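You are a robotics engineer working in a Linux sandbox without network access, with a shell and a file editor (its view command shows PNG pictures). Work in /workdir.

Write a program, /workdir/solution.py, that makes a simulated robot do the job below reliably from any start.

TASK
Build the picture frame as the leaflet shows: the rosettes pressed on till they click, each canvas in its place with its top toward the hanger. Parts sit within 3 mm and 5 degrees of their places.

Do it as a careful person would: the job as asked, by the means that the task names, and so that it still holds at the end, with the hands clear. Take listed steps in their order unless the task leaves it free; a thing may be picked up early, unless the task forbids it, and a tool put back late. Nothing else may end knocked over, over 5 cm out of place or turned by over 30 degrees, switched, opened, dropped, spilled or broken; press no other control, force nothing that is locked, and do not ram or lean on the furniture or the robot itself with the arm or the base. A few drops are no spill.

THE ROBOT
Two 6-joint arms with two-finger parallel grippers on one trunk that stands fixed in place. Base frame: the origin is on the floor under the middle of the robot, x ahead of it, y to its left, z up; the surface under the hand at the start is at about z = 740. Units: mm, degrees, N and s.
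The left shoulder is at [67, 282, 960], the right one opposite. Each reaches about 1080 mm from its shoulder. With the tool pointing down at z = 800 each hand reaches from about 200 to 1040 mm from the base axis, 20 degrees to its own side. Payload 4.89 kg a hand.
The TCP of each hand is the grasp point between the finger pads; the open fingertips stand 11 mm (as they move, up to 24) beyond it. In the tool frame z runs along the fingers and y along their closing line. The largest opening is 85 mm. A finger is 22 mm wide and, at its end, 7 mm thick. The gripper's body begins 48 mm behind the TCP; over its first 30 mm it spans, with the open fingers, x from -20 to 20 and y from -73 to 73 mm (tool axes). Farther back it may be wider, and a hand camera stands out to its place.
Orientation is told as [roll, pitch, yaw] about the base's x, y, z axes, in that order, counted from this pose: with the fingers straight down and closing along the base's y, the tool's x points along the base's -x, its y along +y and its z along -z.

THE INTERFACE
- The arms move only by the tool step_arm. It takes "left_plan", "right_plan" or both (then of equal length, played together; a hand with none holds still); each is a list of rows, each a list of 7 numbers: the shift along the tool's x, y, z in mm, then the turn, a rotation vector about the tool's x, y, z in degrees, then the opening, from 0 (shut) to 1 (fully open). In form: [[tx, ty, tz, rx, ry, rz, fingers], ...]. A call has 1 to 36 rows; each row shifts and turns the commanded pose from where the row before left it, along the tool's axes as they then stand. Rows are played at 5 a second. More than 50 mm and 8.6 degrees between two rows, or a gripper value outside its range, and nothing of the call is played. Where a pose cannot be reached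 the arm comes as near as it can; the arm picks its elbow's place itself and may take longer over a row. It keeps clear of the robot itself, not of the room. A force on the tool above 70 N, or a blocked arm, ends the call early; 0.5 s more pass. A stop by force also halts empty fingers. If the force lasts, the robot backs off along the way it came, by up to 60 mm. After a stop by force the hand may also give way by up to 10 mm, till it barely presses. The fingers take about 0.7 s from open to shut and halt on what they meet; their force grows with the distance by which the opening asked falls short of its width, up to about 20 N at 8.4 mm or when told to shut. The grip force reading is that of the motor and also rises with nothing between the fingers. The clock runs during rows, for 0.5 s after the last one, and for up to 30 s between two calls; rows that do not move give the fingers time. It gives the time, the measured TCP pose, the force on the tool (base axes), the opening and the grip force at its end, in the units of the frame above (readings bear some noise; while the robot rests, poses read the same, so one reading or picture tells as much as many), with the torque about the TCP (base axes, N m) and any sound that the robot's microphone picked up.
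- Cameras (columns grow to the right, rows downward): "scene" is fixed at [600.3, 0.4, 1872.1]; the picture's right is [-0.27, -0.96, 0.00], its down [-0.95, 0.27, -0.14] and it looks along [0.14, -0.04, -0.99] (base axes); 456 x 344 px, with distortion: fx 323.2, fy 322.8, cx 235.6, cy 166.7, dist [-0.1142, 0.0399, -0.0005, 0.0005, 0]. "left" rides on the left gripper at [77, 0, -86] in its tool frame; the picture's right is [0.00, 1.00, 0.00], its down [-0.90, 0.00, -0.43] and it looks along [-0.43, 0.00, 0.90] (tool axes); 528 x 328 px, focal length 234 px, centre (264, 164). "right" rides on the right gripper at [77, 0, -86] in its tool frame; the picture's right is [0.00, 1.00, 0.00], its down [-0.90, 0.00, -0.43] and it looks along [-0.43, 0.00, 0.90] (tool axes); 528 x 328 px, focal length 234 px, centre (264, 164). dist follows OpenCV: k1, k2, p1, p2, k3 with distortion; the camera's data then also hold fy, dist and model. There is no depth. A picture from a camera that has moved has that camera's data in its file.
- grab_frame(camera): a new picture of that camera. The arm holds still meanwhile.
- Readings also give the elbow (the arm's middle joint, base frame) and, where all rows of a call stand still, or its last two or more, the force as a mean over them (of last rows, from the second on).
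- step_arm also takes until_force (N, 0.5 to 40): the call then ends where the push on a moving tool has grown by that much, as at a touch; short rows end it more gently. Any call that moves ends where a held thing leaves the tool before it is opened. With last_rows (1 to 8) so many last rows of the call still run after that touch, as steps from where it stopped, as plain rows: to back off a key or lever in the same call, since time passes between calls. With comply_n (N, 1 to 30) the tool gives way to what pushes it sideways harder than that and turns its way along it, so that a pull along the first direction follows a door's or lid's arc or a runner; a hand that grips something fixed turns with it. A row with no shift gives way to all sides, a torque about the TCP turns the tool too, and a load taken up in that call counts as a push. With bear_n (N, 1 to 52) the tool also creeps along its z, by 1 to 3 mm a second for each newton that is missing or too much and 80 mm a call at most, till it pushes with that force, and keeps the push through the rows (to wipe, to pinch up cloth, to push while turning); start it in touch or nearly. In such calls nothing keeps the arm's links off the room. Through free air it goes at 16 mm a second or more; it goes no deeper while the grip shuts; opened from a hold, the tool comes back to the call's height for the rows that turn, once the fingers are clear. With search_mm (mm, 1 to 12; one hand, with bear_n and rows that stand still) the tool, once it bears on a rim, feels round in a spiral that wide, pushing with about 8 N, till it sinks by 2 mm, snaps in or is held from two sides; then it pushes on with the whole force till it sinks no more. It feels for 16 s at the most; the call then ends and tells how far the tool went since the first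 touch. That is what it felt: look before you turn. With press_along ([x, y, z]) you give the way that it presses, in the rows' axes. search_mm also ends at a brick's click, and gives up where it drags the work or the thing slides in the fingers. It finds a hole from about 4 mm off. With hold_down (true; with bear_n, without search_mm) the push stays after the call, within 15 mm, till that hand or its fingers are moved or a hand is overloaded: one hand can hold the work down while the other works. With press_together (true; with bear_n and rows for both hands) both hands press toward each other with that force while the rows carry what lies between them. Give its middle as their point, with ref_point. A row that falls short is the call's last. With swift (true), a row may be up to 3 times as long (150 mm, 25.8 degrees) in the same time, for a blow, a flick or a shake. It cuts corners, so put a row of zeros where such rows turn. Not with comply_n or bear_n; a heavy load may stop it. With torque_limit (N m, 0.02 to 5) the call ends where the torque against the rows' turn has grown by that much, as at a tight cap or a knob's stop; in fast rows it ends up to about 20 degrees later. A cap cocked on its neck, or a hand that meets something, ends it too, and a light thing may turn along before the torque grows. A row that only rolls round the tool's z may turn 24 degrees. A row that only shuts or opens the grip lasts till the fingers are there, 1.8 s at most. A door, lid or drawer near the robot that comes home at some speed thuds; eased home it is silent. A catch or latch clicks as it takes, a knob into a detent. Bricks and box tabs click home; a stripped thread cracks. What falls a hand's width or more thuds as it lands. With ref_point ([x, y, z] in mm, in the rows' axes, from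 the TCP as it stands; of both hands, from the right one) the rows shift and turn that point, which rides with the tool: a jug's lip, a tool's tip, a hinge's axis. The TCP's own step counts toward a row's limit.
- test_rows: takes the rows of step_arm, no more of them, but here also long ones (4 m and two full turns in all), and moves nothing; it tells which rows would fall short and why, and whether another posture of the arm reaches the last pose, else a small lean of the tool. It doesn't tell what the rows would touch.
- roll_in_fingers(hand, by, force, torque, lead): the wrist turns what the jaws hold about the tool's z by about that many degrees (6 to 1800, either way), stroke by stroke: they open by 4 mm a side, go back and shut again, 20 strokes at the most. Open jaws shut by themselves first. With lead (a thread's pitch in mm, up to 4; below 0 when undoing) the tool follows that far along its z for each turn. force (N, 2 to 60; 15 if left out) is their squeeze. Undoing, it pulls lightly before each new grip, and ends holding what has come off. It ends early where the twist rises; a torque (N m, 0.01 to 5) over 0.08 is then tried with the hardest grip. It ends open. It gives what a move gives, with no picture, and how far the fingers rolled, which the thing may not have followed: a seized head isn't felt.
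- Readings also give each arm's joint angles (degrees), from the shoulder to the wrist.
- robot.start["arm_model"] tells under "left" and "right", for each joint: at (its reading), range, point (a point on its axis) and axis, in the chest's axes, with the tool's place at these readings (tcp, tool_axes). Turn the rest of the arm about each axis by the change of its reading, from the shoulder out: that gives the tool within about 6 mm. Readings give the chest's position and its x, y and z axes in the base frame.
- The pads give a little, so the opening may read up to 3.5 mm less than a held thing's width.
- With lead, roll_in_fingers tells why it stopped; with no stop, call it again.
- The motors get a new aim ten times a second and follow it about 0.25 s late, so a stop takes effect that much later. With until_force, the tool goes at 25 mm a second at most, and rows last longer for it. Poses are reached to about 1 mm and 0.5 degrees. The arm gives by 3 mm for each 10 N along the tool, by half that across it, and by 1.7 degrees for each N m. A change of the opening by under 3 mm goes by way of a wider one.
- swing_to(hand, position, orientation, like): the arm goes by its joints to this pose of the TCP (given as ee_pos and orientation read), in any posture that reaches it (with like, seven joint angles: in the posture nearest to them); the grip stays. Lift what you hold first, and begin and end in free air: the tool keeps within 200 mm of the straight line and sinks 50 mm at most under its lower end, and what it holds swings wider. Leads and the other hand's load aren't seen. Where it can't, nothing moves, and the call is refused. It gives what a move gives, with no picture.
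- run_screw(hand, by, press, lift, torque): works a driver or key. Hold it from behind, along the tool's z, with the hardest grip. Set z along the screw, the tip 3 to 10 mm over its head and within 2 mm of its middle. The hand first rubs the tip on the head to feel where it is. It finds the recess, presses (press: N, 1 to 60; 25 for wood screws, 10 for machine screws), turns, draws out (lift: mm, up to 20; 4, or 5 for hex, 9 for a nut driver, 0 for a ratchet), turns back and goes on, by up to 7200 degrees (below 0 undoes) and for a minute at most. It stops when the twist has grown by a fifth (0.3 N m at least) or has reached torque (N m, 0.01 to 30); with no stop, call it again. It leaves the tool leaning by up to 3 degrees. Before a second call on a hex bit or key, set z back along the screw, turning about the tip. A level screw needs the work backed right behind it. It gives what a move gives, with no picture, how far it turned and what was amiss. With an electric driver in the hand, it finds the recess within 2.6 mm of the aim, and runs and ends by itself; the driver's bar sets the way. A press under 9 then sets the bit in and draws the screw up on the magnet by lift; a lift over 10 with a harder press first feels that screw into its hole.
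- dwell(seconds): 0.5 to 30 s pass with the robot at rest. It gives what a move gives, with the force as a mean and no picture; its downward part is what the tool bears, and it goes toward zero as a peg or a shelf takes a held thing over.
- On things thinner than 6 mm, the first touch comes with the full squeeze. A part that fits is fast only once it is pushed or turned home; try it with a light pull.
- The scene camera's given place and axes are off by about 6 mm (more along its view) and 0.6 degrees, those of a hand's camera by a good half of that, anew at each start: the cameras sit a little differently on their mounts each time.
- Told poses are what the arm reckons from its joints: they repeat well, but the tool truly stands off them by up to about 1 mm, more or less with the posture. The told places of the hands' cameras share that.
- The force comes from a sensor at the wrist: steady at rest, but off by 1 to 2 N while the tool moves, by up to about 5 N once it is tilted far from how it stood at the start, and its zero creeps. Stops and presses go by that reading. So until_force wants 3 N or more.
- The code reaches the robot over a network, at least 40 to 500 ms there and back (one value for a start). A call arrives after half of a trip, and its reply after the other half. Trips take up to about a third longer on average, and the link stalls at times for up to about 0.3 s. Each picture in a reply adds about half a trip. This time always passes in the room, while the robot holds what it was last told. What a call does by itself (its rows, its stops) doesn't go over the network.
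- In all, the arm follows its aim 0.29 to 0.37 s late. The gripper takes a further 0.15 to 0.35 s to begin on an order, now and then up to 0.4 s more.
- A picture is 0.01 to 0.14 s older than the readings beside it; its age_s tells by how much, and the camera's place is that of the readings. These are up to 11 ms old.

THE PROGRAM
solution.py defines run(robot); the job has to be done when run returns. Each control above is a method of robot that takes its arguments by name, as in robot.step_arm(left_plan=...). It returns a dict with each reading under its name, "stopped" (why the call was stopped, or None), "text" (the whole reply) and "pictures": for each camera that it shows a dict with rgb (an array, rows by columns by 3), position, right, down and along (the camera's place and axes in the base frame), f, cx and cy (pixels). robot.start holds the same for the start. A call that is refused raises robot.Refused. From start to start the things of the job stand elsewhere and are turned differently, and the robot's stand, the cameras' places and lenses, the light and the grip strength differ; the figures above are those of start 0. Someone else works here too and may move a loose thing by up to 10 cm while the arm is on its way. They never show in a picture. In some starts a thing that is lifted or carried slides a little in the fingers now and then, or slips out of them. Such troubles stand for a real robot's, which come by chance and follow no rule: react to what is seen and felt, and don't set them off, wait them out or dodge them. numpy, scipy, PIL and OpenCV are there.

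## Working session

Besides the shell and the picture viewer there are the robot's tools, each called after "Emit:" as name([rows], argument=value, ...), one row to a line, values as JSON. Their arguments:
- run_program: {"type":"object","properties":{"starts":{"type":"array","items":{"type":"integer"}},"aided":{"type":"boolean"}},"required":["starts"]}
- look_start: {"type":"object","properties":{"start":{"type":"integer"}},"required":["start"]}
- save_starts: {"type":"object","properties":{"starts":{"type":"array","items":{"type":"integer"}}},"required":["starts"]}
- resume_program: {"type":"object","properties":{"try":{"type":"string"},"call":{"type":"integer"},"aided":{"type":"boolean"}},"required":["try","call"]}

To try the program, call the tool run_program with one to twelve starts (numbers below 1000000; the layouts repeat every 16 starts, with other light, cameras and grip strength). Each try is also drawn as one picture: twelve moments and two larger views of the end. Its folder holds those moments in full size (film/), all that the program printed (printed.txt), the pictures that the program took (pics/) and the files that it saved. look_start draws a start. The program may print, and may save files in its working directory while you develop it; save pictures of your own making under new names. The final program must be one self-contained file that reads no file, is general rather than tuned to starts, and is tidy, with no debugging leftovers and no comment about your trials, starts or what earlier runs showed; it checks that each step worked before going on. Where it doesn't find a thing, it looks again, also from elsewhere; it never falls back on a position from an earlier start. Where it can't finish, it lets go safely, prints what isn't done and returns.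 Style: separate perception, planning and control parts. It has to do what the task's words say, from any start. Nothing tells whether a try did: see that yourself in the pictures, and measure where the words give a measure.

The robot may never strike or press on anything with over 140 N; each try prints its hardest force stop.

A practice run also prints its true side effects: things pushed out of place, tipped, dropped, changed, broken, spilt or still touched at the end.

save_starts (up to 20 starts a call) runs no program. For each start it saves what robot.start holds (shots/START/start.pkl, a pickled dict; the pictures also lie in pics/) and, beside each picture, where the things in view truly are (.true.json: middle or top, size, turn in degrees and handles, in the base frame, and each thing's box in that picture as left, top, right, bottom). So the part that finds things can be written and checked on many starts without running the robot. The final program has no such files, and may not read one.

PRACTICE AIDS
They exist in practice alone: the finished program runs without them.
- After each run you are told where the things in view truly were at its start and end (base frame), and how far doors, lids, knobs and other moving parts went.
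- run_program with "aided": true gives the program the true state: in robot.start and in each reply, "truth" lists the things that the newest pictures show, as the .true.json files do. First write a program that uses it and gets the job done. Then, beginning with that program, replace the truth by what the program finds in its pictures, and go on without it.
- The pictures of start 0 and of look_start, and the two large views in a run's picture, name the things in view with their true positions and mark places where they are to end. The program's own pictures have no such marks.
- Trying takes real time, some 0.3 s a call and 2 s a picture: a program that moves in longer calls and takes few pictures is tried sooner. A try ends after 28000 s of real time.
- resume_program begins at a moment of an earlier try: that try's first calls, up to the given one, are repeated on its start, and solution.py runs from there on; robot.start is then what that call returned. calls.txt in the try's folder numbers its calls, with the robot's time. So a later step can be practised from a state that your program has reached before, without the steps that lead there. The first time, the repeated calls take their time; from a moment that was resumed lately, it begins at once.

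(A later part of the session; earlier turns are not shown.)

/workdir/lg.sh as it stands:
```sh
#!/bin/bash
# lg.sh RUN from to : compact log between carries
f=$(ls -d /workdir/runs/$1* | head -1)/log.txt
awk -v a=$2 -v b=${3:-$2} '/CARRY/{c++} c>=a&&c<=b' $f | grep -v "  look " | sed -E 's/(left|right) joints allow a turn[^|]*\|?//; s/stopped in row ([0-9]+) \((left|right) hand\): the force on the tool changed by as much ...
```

```bash
cd /workdir && ./lg.sh 012_start17 11 15 | head -80
```

```text
[204] CARRY long divider [994.93 -16.38] right x-88 yaw180 lean37 side0 w8 slack 14.0 -> ('spot',array([ 920.,-200.]),30) cost 3.66 real 702s
[205] 32 t 451.9 [559.9,560.9,998.9] [0.0,-0.3,0.0] F [0.6,-0.5,-0.5] M [0.07,0.06,0.0] gap 85.1 
[206] 36 t 460.2 [980.9,-117.5,814.4] [-0.1,37.5,-97.6] F [0.3,-0.2,-1.2] M [0.13,0.02,0.04] gap 22.0 
[207] lying long divider [65] sup 1.00 moved [ 1.28 1.21 0. 0. 0. -0.01] at [993.89 -14.95 740. ] 82.5
[208] 2 t 461.9 [980.8,-116.2,798.6] [0.0,37.6,-97.5] F [0.1,0.3,-0.6] M [0.02,0.01,0.03] gap 22.0 
[209] 6 {uf8} t 464.0 [981.0,-116.4,770.3] [0.0,37.6,-97.5] F [-0.3,0.6,-0.3] M [-0.02,-0.03,0.01] gap 22.0 
[210] lying long divider [66] sup 0.51 moved [ 0.06 -0.36 0. 0. 0. 0.03] at [994.26 -14.94 740. ] 82.5
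[211] 1 t 466.2 [980.9,-116.4,770.2] [0.0,37.6,-97.5] F [0.0,0.5,-0.2] M [-0.03,0.0,0.02] gap 8.0 
[212] 4 t 467.9 [981.0,-116.6,811.3] [-0.1,37.5,-97.5] F [0.6,0.6,-1.4] M [0.03,0.06,0.06] gap 8.0 
[213] 9 t 470.5 [831.1,-251.4,813.9] [0.1,37.5,-150.1] F [0.7,0.4,-1.1] M [-0.01,0.04,0.02] gap 8.0 
[214] try 0 1.00 [-0.23 0.11 0.64 0.07 -0.29 -0.07]
[214] try 1 1.00 [-0.49 0.09 1.2 0.06 -0.16 -0.07]
[214] held long divider [67] sup 1.00 moved [-0.23 0.11 0.64 0.07 -0.29 -0.07] at [ 919.55 -200.48 784.28] 29.8
[215] 9 {uf6} t 473.8 [831.9,-250.7,773.4] [0.1,37.4,-150.0] F [1.0,0.8,-0.8] M [-0.05,0.07,0.01] gap 8.0 
[216] 5 {uf4.0} t 475.7 [832.1,-250.4,769.7] [0.1,37.6,-150.0] F [1.3,0.2,1.6] M [0.06,0.04,0.08] gap 8.0 
[217] 1 t 477.4 [832.1,-250.6,768.9] [0.3,37.1,-149.9] F [0.6,0.9,-0.4] M [-0.1,0.06,-0.03] gap 14.8 
[218] 4 t 479.1 [831.5,-250.6,807.2] [0.3,37.1,-149.9] F [1.0,0.7,-0.6] M [-0.05,0.07,-0.01] gap 14.8 
[218] CARRY long divider [ 920. -200.] right x0 yaw0 lean0 side0 w8 slack 14.0 -> long divider cost 0.11 real 738s
[219] 36 t 487.9 [891.1,-216.9,811.8] [0.0,12.2,-28.7] F [-0.7,0.3,-0.2] M [-0.03,-0.1,0.0] gap 21.7 
[220] 17 t 492.2 [920.0,-199.5,814.2] [0.1,0.0,30.2] F [0.2,-0.1,0.0] M [0.01,0.02,-0.01] gap 21.7 
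[221] lying long divider [68] sup 0.40 moved [ 1.24 0.1 0. 0. 0. -0.27] at [ 921.02 -199.29 740. ] 29.7
[221] SETBACK the long divider is not where it was
[222] 5 t 494.8 [854.3,-200.1,951.9] [0.1,-0.2,-0.1] F [0.3,0.0,0.4] M [0.0,0.05,0.0] gap 84.7 
[223] lying long divider [69] sup 0.69 moved [ 0.13 -0.8 0. 0. 0. -0.25] at [ 920.51 -200.13 740. ] 29.7
[223] lying long divider [69] sup 0.15 moved [-0.18 -0.44 0. 0. 0. -0.24] at [ 812.06 -261.98 740. ] 29.7
[223] lying long divider [69] sup 0.26 moved [-1.84 0.16 0. 0. 0. -0.65] at [ 780.15 -325.6 740. ] 7.7
[223] detect [('long divider',[921.0,-200.0],30,0.8)]
[223] CARRY long divider [ 920.51 -200.13] right x0 yaw0 lean0 side0 w8 slack 14.0 -> long divider cost 0.11 real 758s
[224] 5 t 498.5 [920.9,-199.6,813.5] [0.0,0.0,30.1] F [0.3,0.1,0.0] M [-0.02,0.05,0.0] gap 22.4 
[225] lying long divider [70] sup 0.30 moved [1.17 0.55 0. 0. 0. 0.06] at [ 921.25 -199.07 740. ] 29.7
[225] SETBACK the long divider is not where it was
[226] 5 t 500.9 [855.8,-199.8,951.8] [0.1,-0.2,-0.4] F [0.7,0.8,-0.4] M [-0.13,0.1,0.0] gap 85.1 
[227] lying long divider [71] sup 0.69 moved [-3.25 -0.7 0. 0. 0. -0.24] at [ 920.43 -199.83 740. ] 29.7
[227] lying long divider [71] sup 0.11 moved [ 3.17 -0.11 0. 0. 0. -0.27] at [ 821.7 -256.11 740. ] 29.7
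[227] lying long divider [71] sup 0.32 moved [-0.99 0.48 0. 0. 0. -0.63] at [ 779.85 -325.27 740. ] 7.7
[227] detect [('long divider',[920.0,-200.0],30,0.79)]
[227] CARRY long divider [ 920.43 -199.83] right x0 yaw0 lean0 side0 w8 slack 14.0 -> long divider cost 0.11 real 766s
[228] 5 t 504.5 [919.7,-199.8,813.4] [0.2,0.7,29.9] F [0.0,0.1,0.1] M [-0.03,-0.01,0.01] gap 21.7 
[229] lying long divider [72] sup 0.35 moved [0.83 0.06 0. 0. 0. 0.04] at [ 921.12 -199.36 740. ] 29.7
[229] SETBACK the long divider is not where it was
[230] 5 t 507.0 [853.1,-200.1,951.7] [-0.1,-0.5,-0.1] F [0.4,-0.4,0.5] M [0.04,0.07,-0.01] gap 85.1 
[231] lying long divider [73] sup 0.69 moved [ 0.27 -0.6 0. 0. 0. -0.27] at [ 920.23 -200.19 740. ] 29.7
[231] lying long divider [73] sup 0.14 moved [ 5.79 -0.22 0. 0. 0. -0.27] at [ 816.83 -259.1 740. ] 29.7
[231] lying long divider [73] sup 0.21 moved [-2.09 0.34 0. 0. 0. -0.66] at [ 779.58 -325.77 740. ] 7.7
[231] detect [('long divider',[920.0,-200.0],30,0.81)]
[231] CARRY long divider [ 920.23 -200.19] right x0 yaw0 lean0 side0 w8 slack 14.0 -> long divider cost 0.11 real 777s
[232] 5 t 510.9 [920.3,-199.4,813.6] [0.2,-0.1,29.7] F [0.2,0.2,0.7] M [-0.04,0.01,0.02] gap 22.4 
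[233] lying long divider [74] sup 0.85 moved [0.29 0.23 0. 0. 0. 0.06] at [ 920.38 -199.85 740. ] 29.7
[234] 2 t 512.8 [920.3,-199.2,796.3] [0.2,-0.1,29.6] F [0.7,0.4,-0.6] M [-0.07,0.1,0.0] gap 22.4 
[235] 6 {uf8} t 514.9 [920.6,-200.3,768.7] [0.0,0.4,29.6] F [0.2,-0.1,0.4] M [0.01,0.04,0.0] gap 22.4 
[236] lying long divider [75] sup 0.83 moved [0.4 0.07 0. 0. 0. 0.04] at [ 920.69 -199.59 740. ] 29.8
[237] 1 t 516.8 [920.5,-200.3,768.7] [0.0,0.4,29.6] F [0.3,-0.1,0.6] M [-0.01,0.04,0.0] gap 8.0 
[238] 4 t 518.5 [920.0,-200.4,811.7] [0.0,0.4,29.6] F [0.6,0.7,-0.4] M [-0.1,0.1,-0.01] gap 8.0 
[239] 19 t 523.2 [844.4,8.7,810.1] [0.2,-0.1,-90.2] F [0.5,-0.3,-0.4] M [0.03,0.05,-0.02] gap 8.0 
[240] try 0 0.83 [-0.23 -0.21 0.17 -0.09 -0.08 -0.18]
[240] try 1 0.78 [-1.01 -0.1 1.96 0.04 0.04 -0.17]
[240] held long divider [76] sup 0.83 moved [-0.23 -0.21 0.17 -0.09 -0.08 -0.18] at [844.31 8.23 781.58] -90.4
[240] board board [76] sup 0.81 moved [-1.39 -0.72 2.04 0.02 0.06 -0.19] at [844.51 9.48 741.87] -90.8
[241] 4 {uf8} t 525.7 [844.7,10.1,794.7] [0.2,-0.1,-90.6] F [0.6,0.0,0.2] M [0.0,0.08,0.0] gap 8.0 
[241] miss [ 0.08 0.13 -0.44] 0.12
[242] 17 {uf4.0} t 530.0 [845.3,10.2,777.0] [0.2,0.4,-90.6] F [0.1,-0.2,2.1] M [0.24,0.03,0.02] gap 8.0 
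[242] corner -0.9
[243] try 0 0.83 [-0.02 -0.02 0.17 -0.1 -0.07 -0.03]
[243] held long divider [77] sup 0.83 moved [-0.02 -0.02 0.17 -0.1 -0.07 -0.03] at [845.19 10. 748.65] -90.9
[243] corner -0.8
[243] corner -0.3
[244] 1 t 531.9 [844.7,9.7,776.1] [-0.1,0.0,-90.6] F [0.6,-0.2,0.7] M [-0.01,0.05,0.0] gap 14.8 
[245] 3 t 533.4 [844.6,9.7,806.3] [-0.1,0.0,-90.6] F [0.4,0.2,-0.6] M [-0.03,0.06,-0.01] gap 14.8 
[246] board board [78] sup 0.81 moved [ 0.38 0.07 -0.16 0.01 0.01 -0. ] at [844.57 9.1 741.71] -90.8
[246] fitted long divider [78] sup 1.00 moved [-0.84 0.08 0. -0. -0. -0.08] at [844.65 9.93 749.26] -90.9
```

```bash
cd /workdir && ./lg.sh 012_start24 17 21 | head -70; grep -n "detect" runs/012_start24/log.txt | cut -c1-900
```

```text
[362] CARRY sunflower canvas [882.76 147.61] right x6 yaw0 lean-22 side0 w50 slack 14.0 -> sunflower canvas cost 0.80 real 1249s
[363] 36 t 757.5 [560.2,559.7,1002.0] [-0.1,-0.1,0.0] F [0.1,-1.6,1.1] M [0.22,-0.01,0.0] gap 85.1 
[364] 23 t 763.1 [879.2,145.3,816.1] [0.0,-22.0,49.5] F [-0.5,0.7,-0.3] M [-0.08,-0.06,-0.02] gap 64.0 
[365] lying sunflower canvas [108] sup 0.70 moved [-0.22 2.26 0. 0. 0. -0.04] at [880.9 148.91 740. ] 49.4
[365] motif sunflower canvas [0.97 0.99]
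[366] 2 t 764.9 [879.9,145.6,800.8] [0.1,-22.7,49.4] F [-0.2,0.3,-0.4] M [-0.01,-0.02,0.02] gap 64.0 
[367] 6 {uf8} t 767.0 [879.0,145.9,772.1] [0.1,-22.7,49.4] F [-0.3,0.4,-0.1] M [-0.05,-0.03,0.01] gap 64.0 
[368] lying sunflower canvas [109] sup 0.49 moved [-0.43 -0.8 0. 0. 0. -0.13] at [881.24 148.06 740. ] 49.3
[368] SETBACK the sunflower canvas is not where it was
[369] 3 t 769.2 [877.9,145.6,803.2] [0.1,-22.7,49.4] F [-0.4,0.7,-0.9] M [-0.05,-0.08,-0.02] gap 64.0 
[370] 8 t 771.8 [784.2,126.0,939.9] [5.5,-8.6,-0.7] F [-0.6,0.5,-0.4] M [-0.08,-0.07,0.01] gap 85.1 
[371] lying sunflower canvas [110] sup 0.86 moved [-3.82 1.88 0. 0. 0. -0.78] at [881.11 148.18 740. ] 49.2
[371] motif sunflower canvas [0.97 0.99]
[371] lying sunflower canvas [110] sup 0.24 moved [-3.2 6.1 0. 0. 0. 2.77] at [921.73 122.43 740. ] -127.2
[371] motif sunflower canvas [0.02 0.08]
[371] lying sunflower canvas [110] sup 0.11 moved [-1.47 7.62 0. 0. 0. 4.12] at [ 944.76 -127.98 740. ] -95.9
[371] motif sunflower canvas [0.45 0.87]
[371] detect [('sunflower canvas',[881.0,148.0],49,0.93)]
[371] CARRY sunflower canvas [881.11 148.18] right x6 yaw0 lean-22 side0 w50 slack 14.0 -> sunflower canvas cost 0.80 real 1275s
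[372] 8 t 776.5 [878.1,145.5,817.5] [0.4,-22.5,49.2] F [-0.4,0.5,-0.2] M [-0.06,-0.05,-0.01] gap 64.0 
[373] lying sunflower canvas [111] sup 0.79 moved [0.71 0.08 0. 0. 0. 0.26] at [881.5 148.77 740. ] 49.5
[373] motif sunflower canvas [0.97 0.99]
[374] 2 t 778.5 [879.7,146.7,800.8] [-0.1,-22.6,49.3] F [-0.4,1.1,-0.5] M [-0.14,-0.06,-0.03] gap 64.0 
[375] 6 {uf8} t 780.8 [879.1,146.0,772.0] [-0.1,-22.5,49.8] F [-0.7,0.9,-0.1] M [-0.11,-0.08,-0.02] gap 64.0 
[376] lying sunflower canvas [112] sup 0.49 moved [-0.38 -0.12 0. 0. 0. -0.26] at [881.35 148.4 740. ] 49.2
[376] SETBACK the sunflower canvas is not where it was
[377] 3 t 783.0 [879.1,145.9,802.7] [-0.1,-22.5,49.8] F [-0.5,0.8,-0.9] M [-0.06,-0.08,-0.03] gap 64.0 
[378] 8 t 785.6 [784.3,125.9,940.5] [5.7,-8.3,-0.4] F [-0.9,0.4,-0.4] M [-0.03,-0.12,0.0] gap 85.1 
[379] lying sunflower canvas [113] sup 0.93 moved [-3.99 2.11 0. 0. 0. -0.79] at [880.92 148.3 740. ] 49.2
[379] motif sunflower canvas [0.97 0.99]
[379] lying sunflower canvas [113] sup 0.09 moved [-2.48 7.48 0. 0. 0. 3.87] at [ 944.9 -126.86 740. ] -96.1
[379] motif sunflower canvas [0.44 0.85]
[379] lying sunflower canvas [113] sup 0.23 moved [-2.3 6.82 0. 0. 0. 2.69] at [919.8 121.38 740. ] -127.3
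[379] motif sunflower canvas [0.13 0.29]
[379] detect [('sunflower canvas',[881.0,148.0],49,0.95)]
[379] CARRY sunflower canvas [880.92 148.3 ] right x6 yaw0 lean-22 side0 w50 slack 14.0 -> sunflower canvas cost 0.80 real 1294s
[380] 8 t 789.9 [878.8,145.7,817.4] [0.0,-22.3,49.3] F [-0.9,0.7,0.0] M [-0.09,-0.11,-0.02] gap 64.0 
[381] lying sunflower canvas [114] sup 0.63 moved [ 0.31 -0.21 0. 0. 0. 0.13] at [881.28 148.4 740. ] 49.3
[381] motif sunflower canvas [0.97 0.99]
[382] 2 t 792.0 [878.4,145.8,800.9] [0.0,-22.3,49.2] F [-0.6,0.4,-0.2] M [-0.05,-0.06,0.0] gap 64.0 
[383] 6 {uf8} t 794.2 [879.4,145.6,772.1] [0.1,-22.7,49.1] F [-0.3,0.7,-0.4] M [-0.06,-0.04,-0.01] gap 64.0 
[384] lying sunflower canvas [115] sup 0.41 moved [-0.27 0.52 0. 0. 0. -0.47] at [880.7 148.54 740. ] 48.9
[384] SETBACK the sunflower canvas is not where it was
[385] 3 t 796.3 [879.5,145.1,802.5] [0.1,-22.7,49.1] F [-0.4,0.8,-1.2] M [-0.06,-0.06,-0.03] gap 64.0 
[386] 8 t 799.0 [785.0,125.0,940.1] [5.8,-7.9,-0.1] F [-0.6,0.1,-0.6] M [0.01,-0.1,0.0] gap 85.1 
[387] lying sunflower canvas [116] sup 0.88 moved [-3.68 2.59 0. 0. 0. -0.66] at [881.05 148.45 740. ] 49.3
[387] motif sunflower canvas [0.97 0.99]
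[387] lying sunflower canvas [116] sup 0.33 moved [-3.13 6.32 0. 0. 0. 2.5 ] at [920.25 121.94 740. ] -127.5
[387] motif sunflower canvas [0.1 0.24]
[387] lying sunflower canvas [116] sup 0.10 moved [4.29 7.7 0. 0. 0. 5.36] at [ 944.24 -133.96 740. ] -94.6
[387] motif sunflower canvas [0.44 0.86]
[387] detect [('sunflower canvas',[881.0,148.0],49,0.94)]
[387] CARRY sunflower canvas [881.05 148.45] right x6 yaw0 lean-22 side0 w50 slack 14.0 -> sunflower canvas cost 0.80 real 1310s
[388] 8 t 803.1 [878.6,145.0,818.2] [-0.2,-22.6,49.4] F [-0.5,0.7,-0.9] M [-0.05,-0.1,-0.01] gap 64.0 
[389] lying sunflower canvas [117] sup 0.77 moved [-0.01 -0.13 0. 0. 0. 0.07] at [881.14 148.36 740. ] 49.4
[389] motif sunflower canvas [0.97 0.99]
[390] 2 t 805.2 [879.0,145.8,800.4] [-0.2,-22.6,49.4] F [-0.2,0.1,-0.5] M [0.02,-0.02,0.0] gap 64.0 
[391] 6 {uf8} t 807.4 [879.1,145.7,773.6] [0.4,-22.5,49.2] F [-1.1,0.5,-0.6] M [-0.04,-0.18,-0.03] gap 64.0 
[392] lying sunflower canvas [118] sup 0.47 moved [-0. -0.11 0. 0. 0. -0.16] at [881.22 148.29 740. ] 49.3
[392] SETBACK the sunflower canvas is not where it was
[393] 3 t 809.5 [878.9,145.6,802.6] [0.4,-22.5,49.2] F [-0.5,0.4,-1.1] M [-0.01,-0.08,-0.02] gap 64.0 
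[394] 8 t 812.1 [783.8,125.7,940.6] [5.5,-8.5,-0.6] F [-0.4,0.9,-0.3] M [-0.12,-0.06,-0.01] gap 85.1 
[395] lying sunflower canvas [119] sup 0.77 moved [-3.37 2.15 0. 0. 0. -0.68] at [881.28 148.5 740. ] 49.3
[395] motif sunflower canvas [0.97 0.99]
[395] lying sunflower canvas [119] sup 0.22 moved [-4.56 7.26 0. 0. 0. 2.73] at [921.59 122.52 740. ] -127.3
[395] motif sunflower canvas [0.04 0.11]
[395] lying sunflower canvas [119] sup 0.18 moved [ 6.16 -7.3 0. 0. 0. 1.4 ] at [935.29 -77.8 740. ] -93.6
[395] motif sunflower canvas [0.47 0.8 ]
[395] detect [('sunflower canvas',[881.0,149.0],49,0.91)]
[395] CARRY sunflower canvas [881.28 148.5 ] right x6 yaw0 lean-22 side0 w50 slack 14.0 -> sunflower canvas cost 0.80 real 1326s
21:[18] detect [('board', [843.0, -70.0], 87, 0.79)]
112:[51] detect [('long rail', [661.0, -138.0], 95, 0.84), ('long rail', [726.0, -94.0], 89, 0.79), ('short rail', [881.0, -365.0], -3, 0.88), ('short rail', [890.0, -305.0], 5, 0.84), ('hill canvas', [989.0, 149.0], -76, 0.82), ('palm canvas', [750.0, 129.0], 124, 0.9), ('sunflower canvas', [883.0, 148.0], 49, 0.89), ('harbour canvas', [979.0, 307.0], -177, 0.88), ('cat canvas', [759.0, 281.0], 98, 0.86), ('poppy canvas', [658.0, 266.0], 167, 0.9), ('long divider', [1032.0, -69.0], 93, 0.63), ('short divider', [716.0, -527.0], 59, 0.87), ('short divider', [806.0, -451.0], 4, 0.83), ('rosette', [1047.0, -407.0], -5, 0.95), ('rosette', [797.0, -255.0], -3, 0.87), ('rosette', [721.0, -289.0], 24, 0.86), ('rosette', [836.0, -565.0], 6, 0.81)]
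799:[371] detect [('sunflower canvas', [881.0, 148.0], 49, 0.93)]
819:[379] detect [('sunflower canvas', [881.0, 148.0], 49, 0.95)]
839:[387] detect [('sunflower canvas', [881.0, 148.0], 49, 0.94)]
859:[395] detect [('sunflower canvas', [881.0, 149.0], 49, 0.91)]
```

```bash
cd /workdir && python3 dv.py 012_start17 1.5 2 68 68p 72 74 && cp tmp/a.png tmp/b.png && python3 dv.py 012_start24 1.5 2 109 109p 114 115
```

```text
(no output)
```

View /workdir/tmp/b.png

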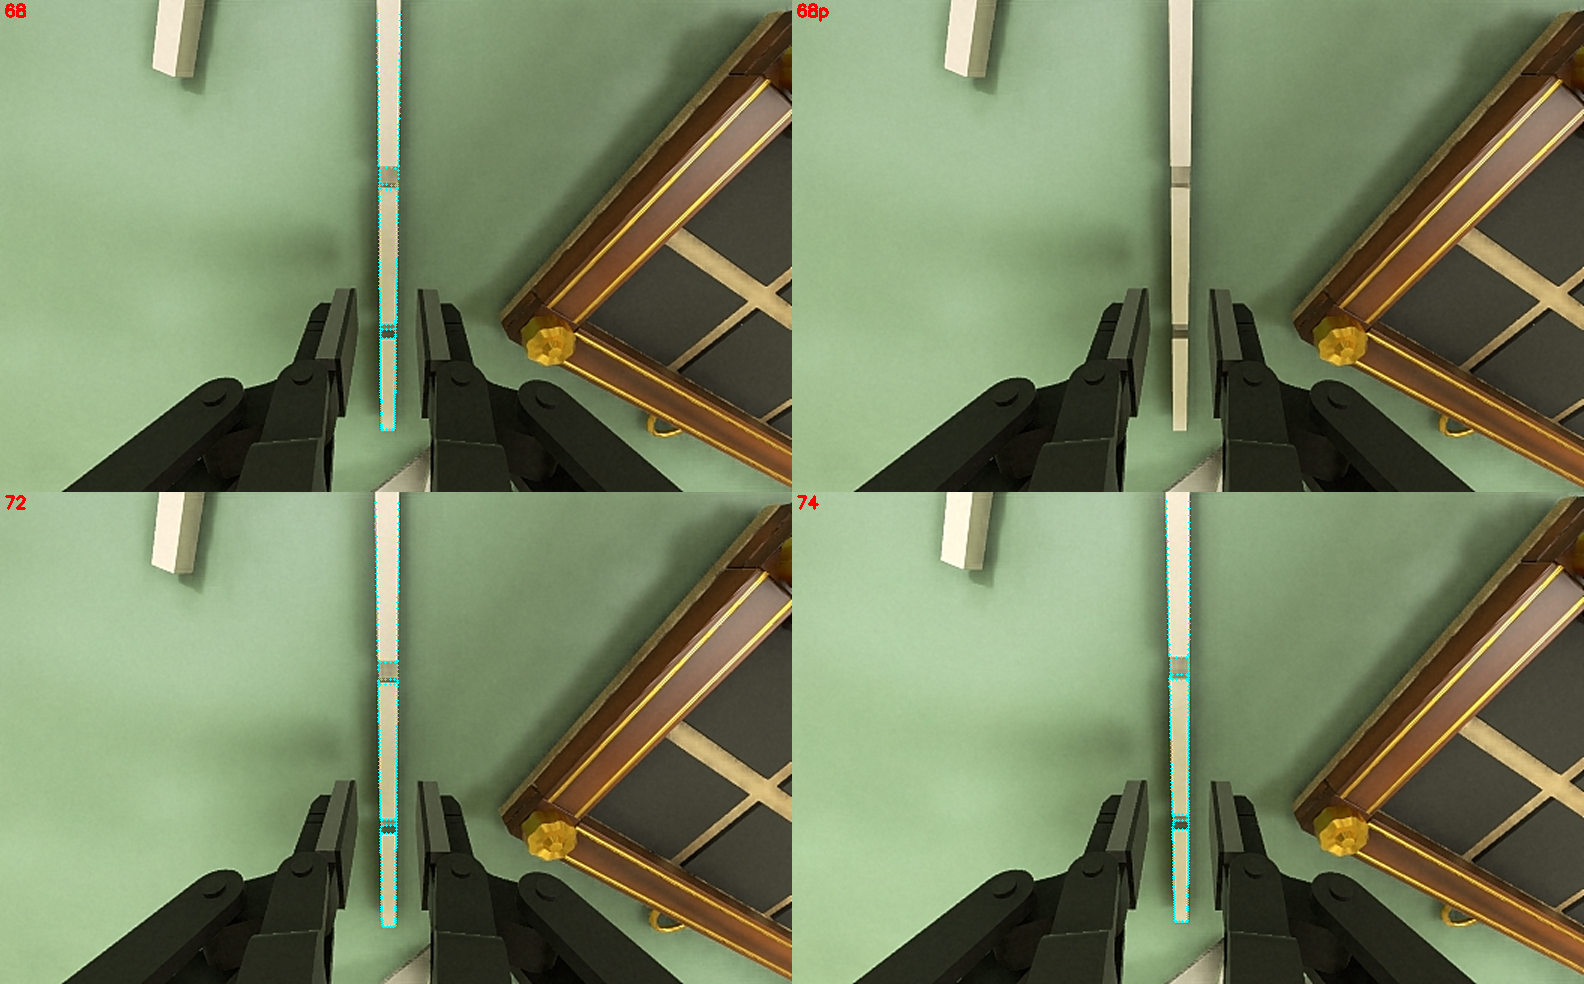

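View /workdir/tmp/a.png

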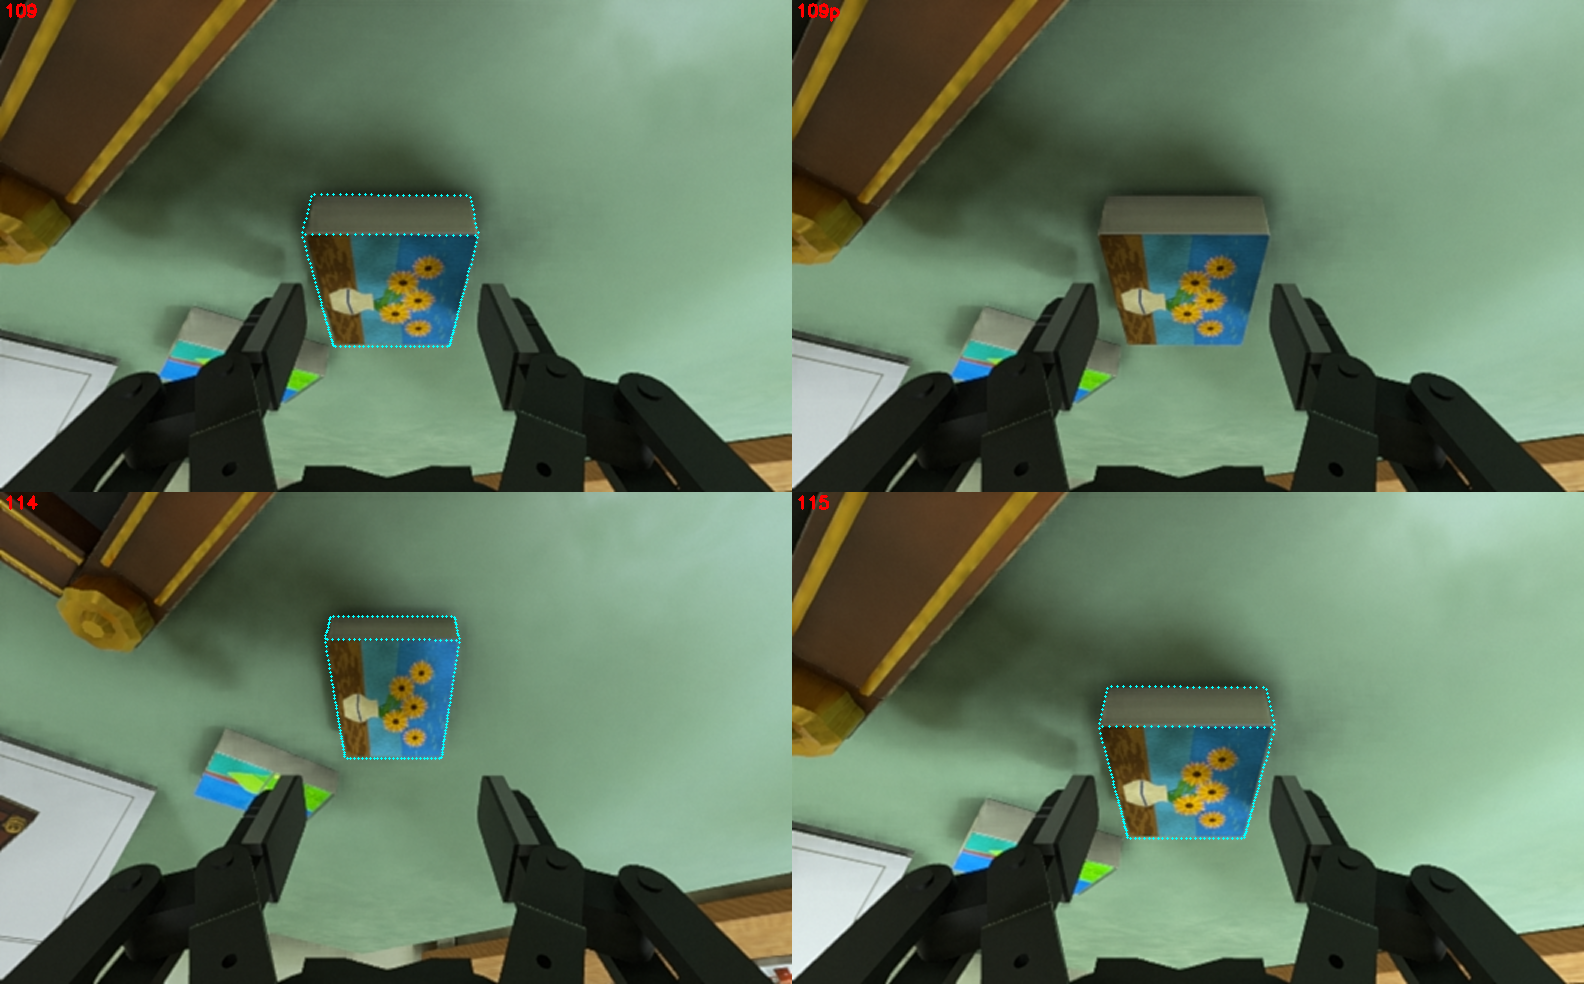

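```bash
cd /workdir && W=330 ./lg.sh 012_start31 6 6 | head -42; W=400 ./lg.sh 012_start17 8 9 | head -24
```

```text
[146] CARRY rosette [ 804.62 -419.74] right x0 yaw0 lean0 side0 w22 slack 14.0 -> bottom left rosette cost 0.13 real 598s
[147] 12 t 297.7 [804.5,-420.0,811.1] [0.0,0.1,6.0] F [0.2,0.5,0.4] M [-0.08,0.02,0.01] gap 36.3 
[148] lying rosette [48] sup 0.86 moved [-0.26 0.49 0. 0. 0. 10.08] at [ 804.31 -419.28 740. ] 16.2
[149] 2 t 299.9 [805.0,-419.4,794.5] [-0.1,0.1,16.5] F [-0.3,0.3,-0.4] M [-0.05,-0.04,0.01] gap 36.3 
[150] 6 {uf8} t 302.1 [804.1,-419.0,766.3] [0.2,-0.3,16.0] F [0.6,-0.2,-0.1] M [0.03,0.1,0.01] gap 36.3 
[151] lying rosette [49] sup 0.76 moved [-0.29 -0.27 0. 0. 0. -1. ] at [ 804.1 -419.62 740. ] 15.2
[152] 1 t 304.1 [804.1,-419.0,766.4] [0.2,-0.3,16.0] F [0.3,-0.2,0.2] M [0.03,0.05,-0.01] gap 22.4 
[153] 4 t 306.0 [803.8,-418.8,808.2] [0.2,-0.3,16.0] F [-0.4,-0.2,-0.7] M [0.0,-0.06,-0.02] gap 22.4 
[154] 12 t 309.4 [922.3,-179.0,808.1] [-0.1,0.2,86.5] F [0.1,-0.4,-0.2] M [0.06,0.0,-0.02] gap 22.4 
[155] try 0 0.63 [ 0.01 0. -0.02 0.02 0.02 0.11]
[155] try 1 0.62 [-0.18 0.08 0.03 0.05 1.44 0.34]
[155] try 2 0.86 [ 0.11 0.03 2.11 0.02 -27.46 2.29]
[155] held rosette [50] sup 0.83 moved [ 0.11 0.03 2.11 0.02 -27.46 2.29] at [ 922.33 -179.26 783.81] 89.0
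[155] board board [50] sup 0.82 moved [ 0.05 0.05 -0.48 0.03 -0. -0.12] at [862.39 -48.59 739.99] 86.4
[156] 4 {uf8} t 311.9 [921.2,-173.8,798.5] [-0.2,16.9,85.2] F [0.5,-0.6,-0.8] M [0.05,0.05,-0.01] gap 22.4 right hand out of reach,approached as far as the arm can: row 3 (row 3: joint 3 at its end (1 is at the shoulder); short by 3.0 mm and 4.0 degrees) | 
[156] miss [-1.32 -0.87 2.88] 0.22
[157] 3 t 313.9 [921.7,-173.7,796.4] [-0.3,16.9,85.2] F [0.8,-0.1,0.4] M [0.03,0.09,-0.02] gap 22.4 
[157] miss [-0.78 -0.77 0.78] 0.23
[158] 3 t 315.9 [922.2,-172.5,796.1] [-0.4,16.9,85.2] F [0.1,-0.7,0.5] M [0.12,0.01,-0.01] gap 22.4 
[158] miss [-0.24 0.43 0.48] 0.24
[159] 3 t 317.8 [922.2,-172.7,796.0] [-0.3,16.9,85.2] F [0.5,-0.3,0.1] M [0.04,0.06,-0.02] gap 22.4 
[159] miss [-0.28 0.23 0.38] 0.23
[160] 14 {uf4.0} t 320.9 [922.4,-173.0,790.4] [-0.3,16.8,85.2] F [0.4,-0.2,1.5] M [0.08,0.09,-0.03] gap 22.4 TOUCH@8
[160] corner 6.4
[161] 4 {'bear_n': 10,'search_mm': 4} t 338.7 [922.0,-171.2,788.2] [-0.1,17.1,86.4] F [-5.4,3.9,7.9] M [0.13,0.21,-0.05] gap 22.4 right hand out of reach,approached as far as the arm can: row 4 (row 4: joint 3 at its end (1 is at the shoulder); short by 0.0 mm and 0.0 degrees) | the right tool went since the first touch: [-0.4,1
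[161] corner 4.2
[162] try 0 0.49 [ 0.13 0.17 -0.02 0. -0.05 -2.85]
[162] try 1 0.53 [ 0.44 0.13 -1.02 -0.09 -2.14 -2.19]
[162] try 2 0.59 [ 0.45 0.06 -1.61 -0.09 -1.87 -1.39]
[162] try 4 0.00 [ 0. -0. -0. 0. -0. -0.]
[162] held rosette [51] sup 0.49 moved [ 0.13 0.17 -0.02 0. -0.05 -2.85] at [ 921.43 -178.3 765.02] 85.8
[162] corner 4.2
[163] 3 t 341.8 [923.1,-173.3,803.8] [-0.5,17.2,86.8] F [1.2,-0.9,-0.7] M [0.08,0.16,-0.06] gap 22.4 
[164] try 0 0.80 [ 0.08 -0.27 -0.01 -0.01 -0.01 0.49]
[164] held rosette [52] sup 0.80 moved [ 0.08 -0.27 -0.01 -0.01 -0.01 0.49] at [ 923.02 -180.44 780.66] 86.8
[164] board board [52] sup 0.83 moved [ 0.71 -0.08 -0.25 -0.02 0.05 -0.06] at [862.52 -47.88 739.75] 86.3
[165] 3 {uf8} t 343.8 [923.1,-173.2,803.8] [-0.5,17.2,86.8] F [0.7,-0.6,-0.4] M [0.07,0.1,-0.03] gap 22.4 right hand out of reach,approached as far as the arm can: row 1 (row 1: joint 3 at its end (1 is at the shoulder); short by 4.0 mm and 4.0 degrees) | 
[165] miss [ 1.03 -0.86 8.34] 0.11
[166] 3 t 345.8 [922.1,-173.2,797.4] [-0.5,17.2,86.8] F [0.8,-0.2,0.3] M [0.02,0.11,-0.02] gap 22.4 
[166] miss [ 0.03 -0.86 1.94] 0.11
[167] 3 t 347.4 [922.0,-171.9,795.4] [-0.5,17.2,86.8] F [0.7,0.3,-0.2] M [-0.05,0.1,-0.01] gap 22.4 
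[167] miss [-0.07 0.44 -0.06] 0.11
[166] CARRY rosette [1106.25 -207.74] right x7 yaw23 lean-45 side-0 w22 slack 14.0 -> ('spot',array([860.,220.]),0) cost 3.73 real 596s
[167] 28 t 363.1 [561.2,561.6,1000.3] [-0.1,0.0,-0.4] F [-0.3,0.1,-0.6] M [-0.02,-0.06,-0.02] gap 84.7 
[168] 36 t 372.0 [1063.4,-211.2,812.4] [-0.3,-45.0,16.7] F [1.0,0.7,-0.5] M [-0.05,0.05,-0.03] gap 36.1 
[169] 1 t 373.1 [1096.6,-210.7,812.5] [-0.2,-44.8,16.7] F [0.8,0.8,-0.1] M [-0.07,0.07,-0.04] gap 36.5 
[170] lying rosette [56] sup 0.73 moved [ 1.87 2.84 0. 0. 0. 15.94] at [1108.4 -205.11 740. ] 10.0
[171] 3 t 375.2 [1098.5,-211.0,794.6] [-0.2,-45.6,32.5] F [0.9,0.5,-0.3] M [-0.01,0.08,0.03] gap 36.1 
[172] 6 {uf8} t 376.3 [1098.6,-210.9,794.7] [-0.1,-45.6,32.4] F [0.8,0.6,-0.3] M [-0.04,0.07,0.01] gap 36.1 right hand out of reach,approached as far as the arm can: row 1 (row 1: joint 3 at its end (1 is at the shoulder); short by 5.0 mm and 0.0 degrees) | 
[173] lying rosette [57] sup 0.69 moved [-0.21 0.61 0. 0. 0. 3.25] at [1108.09 -204.55 740. ] 13.2
[173] SETBACK the fingers did not get round the rosette
[174] 2 t 378.0 [1098.4,-210.8,808.6] [-0.1,-45.6,32.4] F [0.7,0.3,-0.6] M [0.03,0.02,0.03] gap 36.1 
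[174] CARRY rosette [1108.09 -204.55] right x8 yaw0 lean-45 side0 w22 slack 14.0 -> ('spot',array([860.,220.]),45) cost 3.73 real 618s
[175] 9 t 381.7 [1099.5,-206.8,811.9] [0.0,-44.6,13.6] F [0.9,0.6,-0.5] M [-0.05,0.05,-0.03] gap 36.1 
[176] lying rosette [58] sup 0.83 moved [-1.64 -1.14 0. 0. 0. -4.76] at [1106.75 -206.04 740. ] 8.5
[177] 2 t 383.5 [1097.3,-207.5,795.9] [-0.1,-45.3,8.3] F [1.0,0.3,0.1] M [-0.03,0.11,0.0] gap 36.1 
[178] 6 {uf8} t 385.5 [1097.5,-206.9,766.6] [0.4,-45.0,7.9] F [1.0,0.7,0.0] M [-0.05,0.1,-0.04] gap 36.1 
[179] lying rosette [59] sup 0.52 moved [ 2.6 -0.82 0. 0. 0. -7.93] at [1109.44 -206.47 740. ] 0.6
[180] 1 t 387.9 [1097.5,-207.0,766.5] [0.4,-45.0,7.9] F [0.9,0.5,0.0] M [-0.04,0.1,-0.03] gap 22.4 
[181] 4 t 389.6 [1097.7,-207.1,808.5] [0.4,-45.0,7.9] F [0.6,0.5,-0.9] M [-0.03,-0.01,-0.04] gap 22.4 
[182] 17 t 393.9 [849.7,210.7,807.6] [-0.1,-44.8,45.3] F [0.3,0.6,-0.9] M [0.0,-0.01,-0.01] gap 22.4 
[183] try 0 0.44 [-0.2 0.21 0.09 0. 0.04 3.4 ]
[183] try 1 0.79 [-6.48 0.08 1.75 -0.01 1.28 0.33]
[183] held rosette [60] sup 0.79 moved [-6.48 0.08 1.75 -0.01 1.28 0.33] at [853.38 214.48 782.85] 45.6
[184] 9 {uf6} t 396.9 [855.7,216.1,778.0] [0.0,-46.1,44.6] F [-1.2,-0.6,-0.1] M [-0.07,0.07,-0.03] gap 22.4 TOUCH@9
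[185] 1 t 398.4 [856.0,216.3,778.4] [-0.1,-46.3,44.7] F [0.6,0.8,-0.5] M [-0.03,0.03,0.02] gap 29.6 
```

```bash
cd /workdir && python3 dv.py 012_start31 1.5 2 50 50p 52 52p; W=200 ./lg.sh 012_start31 6 7 | grep -E "held|board board|SETBACK|CARRY" | head -60
```

```text
[146] CARRY rosette [ 804.62 -419.74] right x0 yaw0 lean0 side0 w22 slack 14.0 -> bottom left rosette cost 0.13 real 598s
[155] held rosette [50] sup 0.83 moved [ 0.11 0.03 2.11 0.02 -27.46 2.29] at [ 922.33 -179.26 783.81] 89.0
[155] board board [50] sup 0.82 moved [ 0.05 0.05 -0.48 0.03 -0. -0.12] at [862.39 -48.59 739.99] 86.4
[162] held rosette [51] sup 0.49 moved [ 0.13 0.17 -0.02 0. -0.05 -2.85] at [ 921.43 -178.3 765.02] 85.8
[164] held rosette [52] sup 0.80 moved [ 0.08 -0.27 -0.01 -0.01 -0.01 0.49] at [ 923.02 -180.44 780.66] 86.8
[164] board board [52] sup 0.83 moved [ 0.71 -0.08 -0.25 -0.02 0.05 -0.06] at [862.52 -47.88 739.75] 86.3
[170] held rosette [53] sup 0.45 moved [-0.07 0.37 -0.03 -0.01 -0.02 -0.77] at [ 920.88 -173.66 765.31] 86.0
[172] held rosette [54] sup 0.81 moved [ 0.2 -0.4 -0.01 -0.01 -0.01 0.52] at [ 920.62 -173.86 784.22] 86.5
[172] board board [54] sup 0.80 moved [ 5.3 1.75 0.54 0.01 -0. 0.39] at [861.11 -42.48 740.29] 86.7
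[176] held rosette [55] sup 0.55 moved [ 1.87 -0.24 0. -0.01 -0.02 -1.36] at [ 920.68 -173.31 765.66] 85.0
[178] held rosette [56] sup 0.81 moved [-1.81 0.2 -0.01 0. 0. 1.16] at [ 919.97 -175.62 784.21] 86.2
[178] board board [56] sup 0.82 moved [-1.03 0.41 -0.08 -0.01 -0. -0.3 ] at [860.64 -43.48 740.2 ] 86.4
[184] held rosette [57] sup 0.63 moved [ 1.74 -0.09 -0. -0.02 -0.01 0.35] at [ 920.71 -173.39 765.91] 86.5
[186] held rosette [58] sup 0.79 moved [-1.66 0.18 -0. -0. -0.01 -0.37] at [ 919.68 -175.77 783.82] 86.2
[186] board board [58] sup 0.82 moved [ 0.04 0.06 -0.11 -0. 0. -0.03] at [860.59 -43.44 740.09] 86.4
[192] held rosette [59] sup 0.55 moved [ 1.83 -0.28 0.01 -0.01 0.07 9.31] at [ 920.72 -172.74 766.23] 95.5
[194] held rosette [60] sup 0.57 moved [-1.76 0.69 -0.02 -0.02 -0. 0.41] at [ 919.52 -175.61 783.78] 96.0
[194] board board [60] sup 0.82 moved [-0.14 -0.27 0.04 0.01 -0. -0.08] at [860.85 -43.6 740.13] 86.3
[205] held rosette [61] sup 0.64 moved [ 1.1 -0.2 -0.02 0.01 0.03 5.56] at [ 914.34 -176.87 770.45] 99.0
[207] held rosette [62] sup 0.71 moved [-0.1 0.15 -0.02 0.01 -0.03 -1.43] at [ 913.03 -174.67 782.37] 96.6
[207] board board [62] sup 0.74 moved [ 0.12 -0.14 0.48 0. -0.01 0.09] at [860.99 -43.49 740.62] 86.4
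[218] held rosette [63] sup 0.79 moved [ 0.17 -0.29 -0.03 -0.02 -0.01 0.92] at [ 906.8 -172.86 769.9 ] 93.1
[220] held rosette [64] sup 0.72 moved [-0.04 0.12 -0.03 0. -0.02 -0.29] at [ 905.7 -172.09 781.86] 92.8
[220] board board [64] sup 0.80 moved [ 2.15 3.22 -0.01 -0. 0.01 -0.84] at [857.91 -41.14 740.61] 85.6
[231] held rosette [65] sup 0.81 moved [ 0.23 -0.2 -0.03 -0.03 0. 2.36] at [ 903.29 -168.23 769.23] 93.2
[233] held rosette [66] sup 0.85 moved [-0. 0.05 -0.02 -0.02 -0.03 -0.94] at [ 902.99 -167.86 782.5 ] 92.4
[233] board board [66] sup 0.82 moved [ 3.21 2.95 -0.28 -0.01 0.01 -0.57] at [855.21 -37.71 740.33] 85.0
[244] held rosette [67] sup 0.91 moved [-0.16 0.04 0. 0.02 -0.02 1. ] at [ 896.93 -172.35 767.42] 91.1
[246] held rosette [68] sup 0.84 moved [ 0.06 0.1 -0.02 0.01 -0.03 -0.75] at [ 894.81 -169.05 783.45] 90.3
[246] board board [68] sup 0.70 moved [ 3.65 3.96 -0.05 -0. -0.01 -1.18] at [851.59 -33.73 740.27] 83.8
[257] held rosette [69] sup 0.85 moved [-0.01 -0.01 0. 0.01 -0.02 1.21] at [ 893.57 -165.63 767.4 ] 89.0
[258] SETBACK the bottom left rosette does not go in
[261] held rosette [70] sup 0.96 moved [-0.01 -0.16 -0.04 -0.01 -0.02 -0.14] at [ 860.43 -240.04 782.16] 89.8
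[265] CARRY rosette [ 860. -240.] right x0 yaw0 lean0 side0 w22 slack 14.0 -> bottom left rosette cost 0.04 real 1203s
[274] held rosette [73] sup 0.81 moved [-0.14 -0.07 -0.01 0.01 0.01 -0.59] at [ 904.82 -168.1 781.49] 83.6
[274] board board [73] sup 0.29 moved [ 1.88 4.44 -0.35 0. -0.01 0.51] at [847.37 -31.38 739.92] 84.3
[274] SETBACK the board is not where it was
[277] held rosette [74] sup 0.78 moved [ 0.05 -0.06 -0.01 0.02 0.02 -0.4 ] at [ 900.73 -240.6 781.78] 89.4
```

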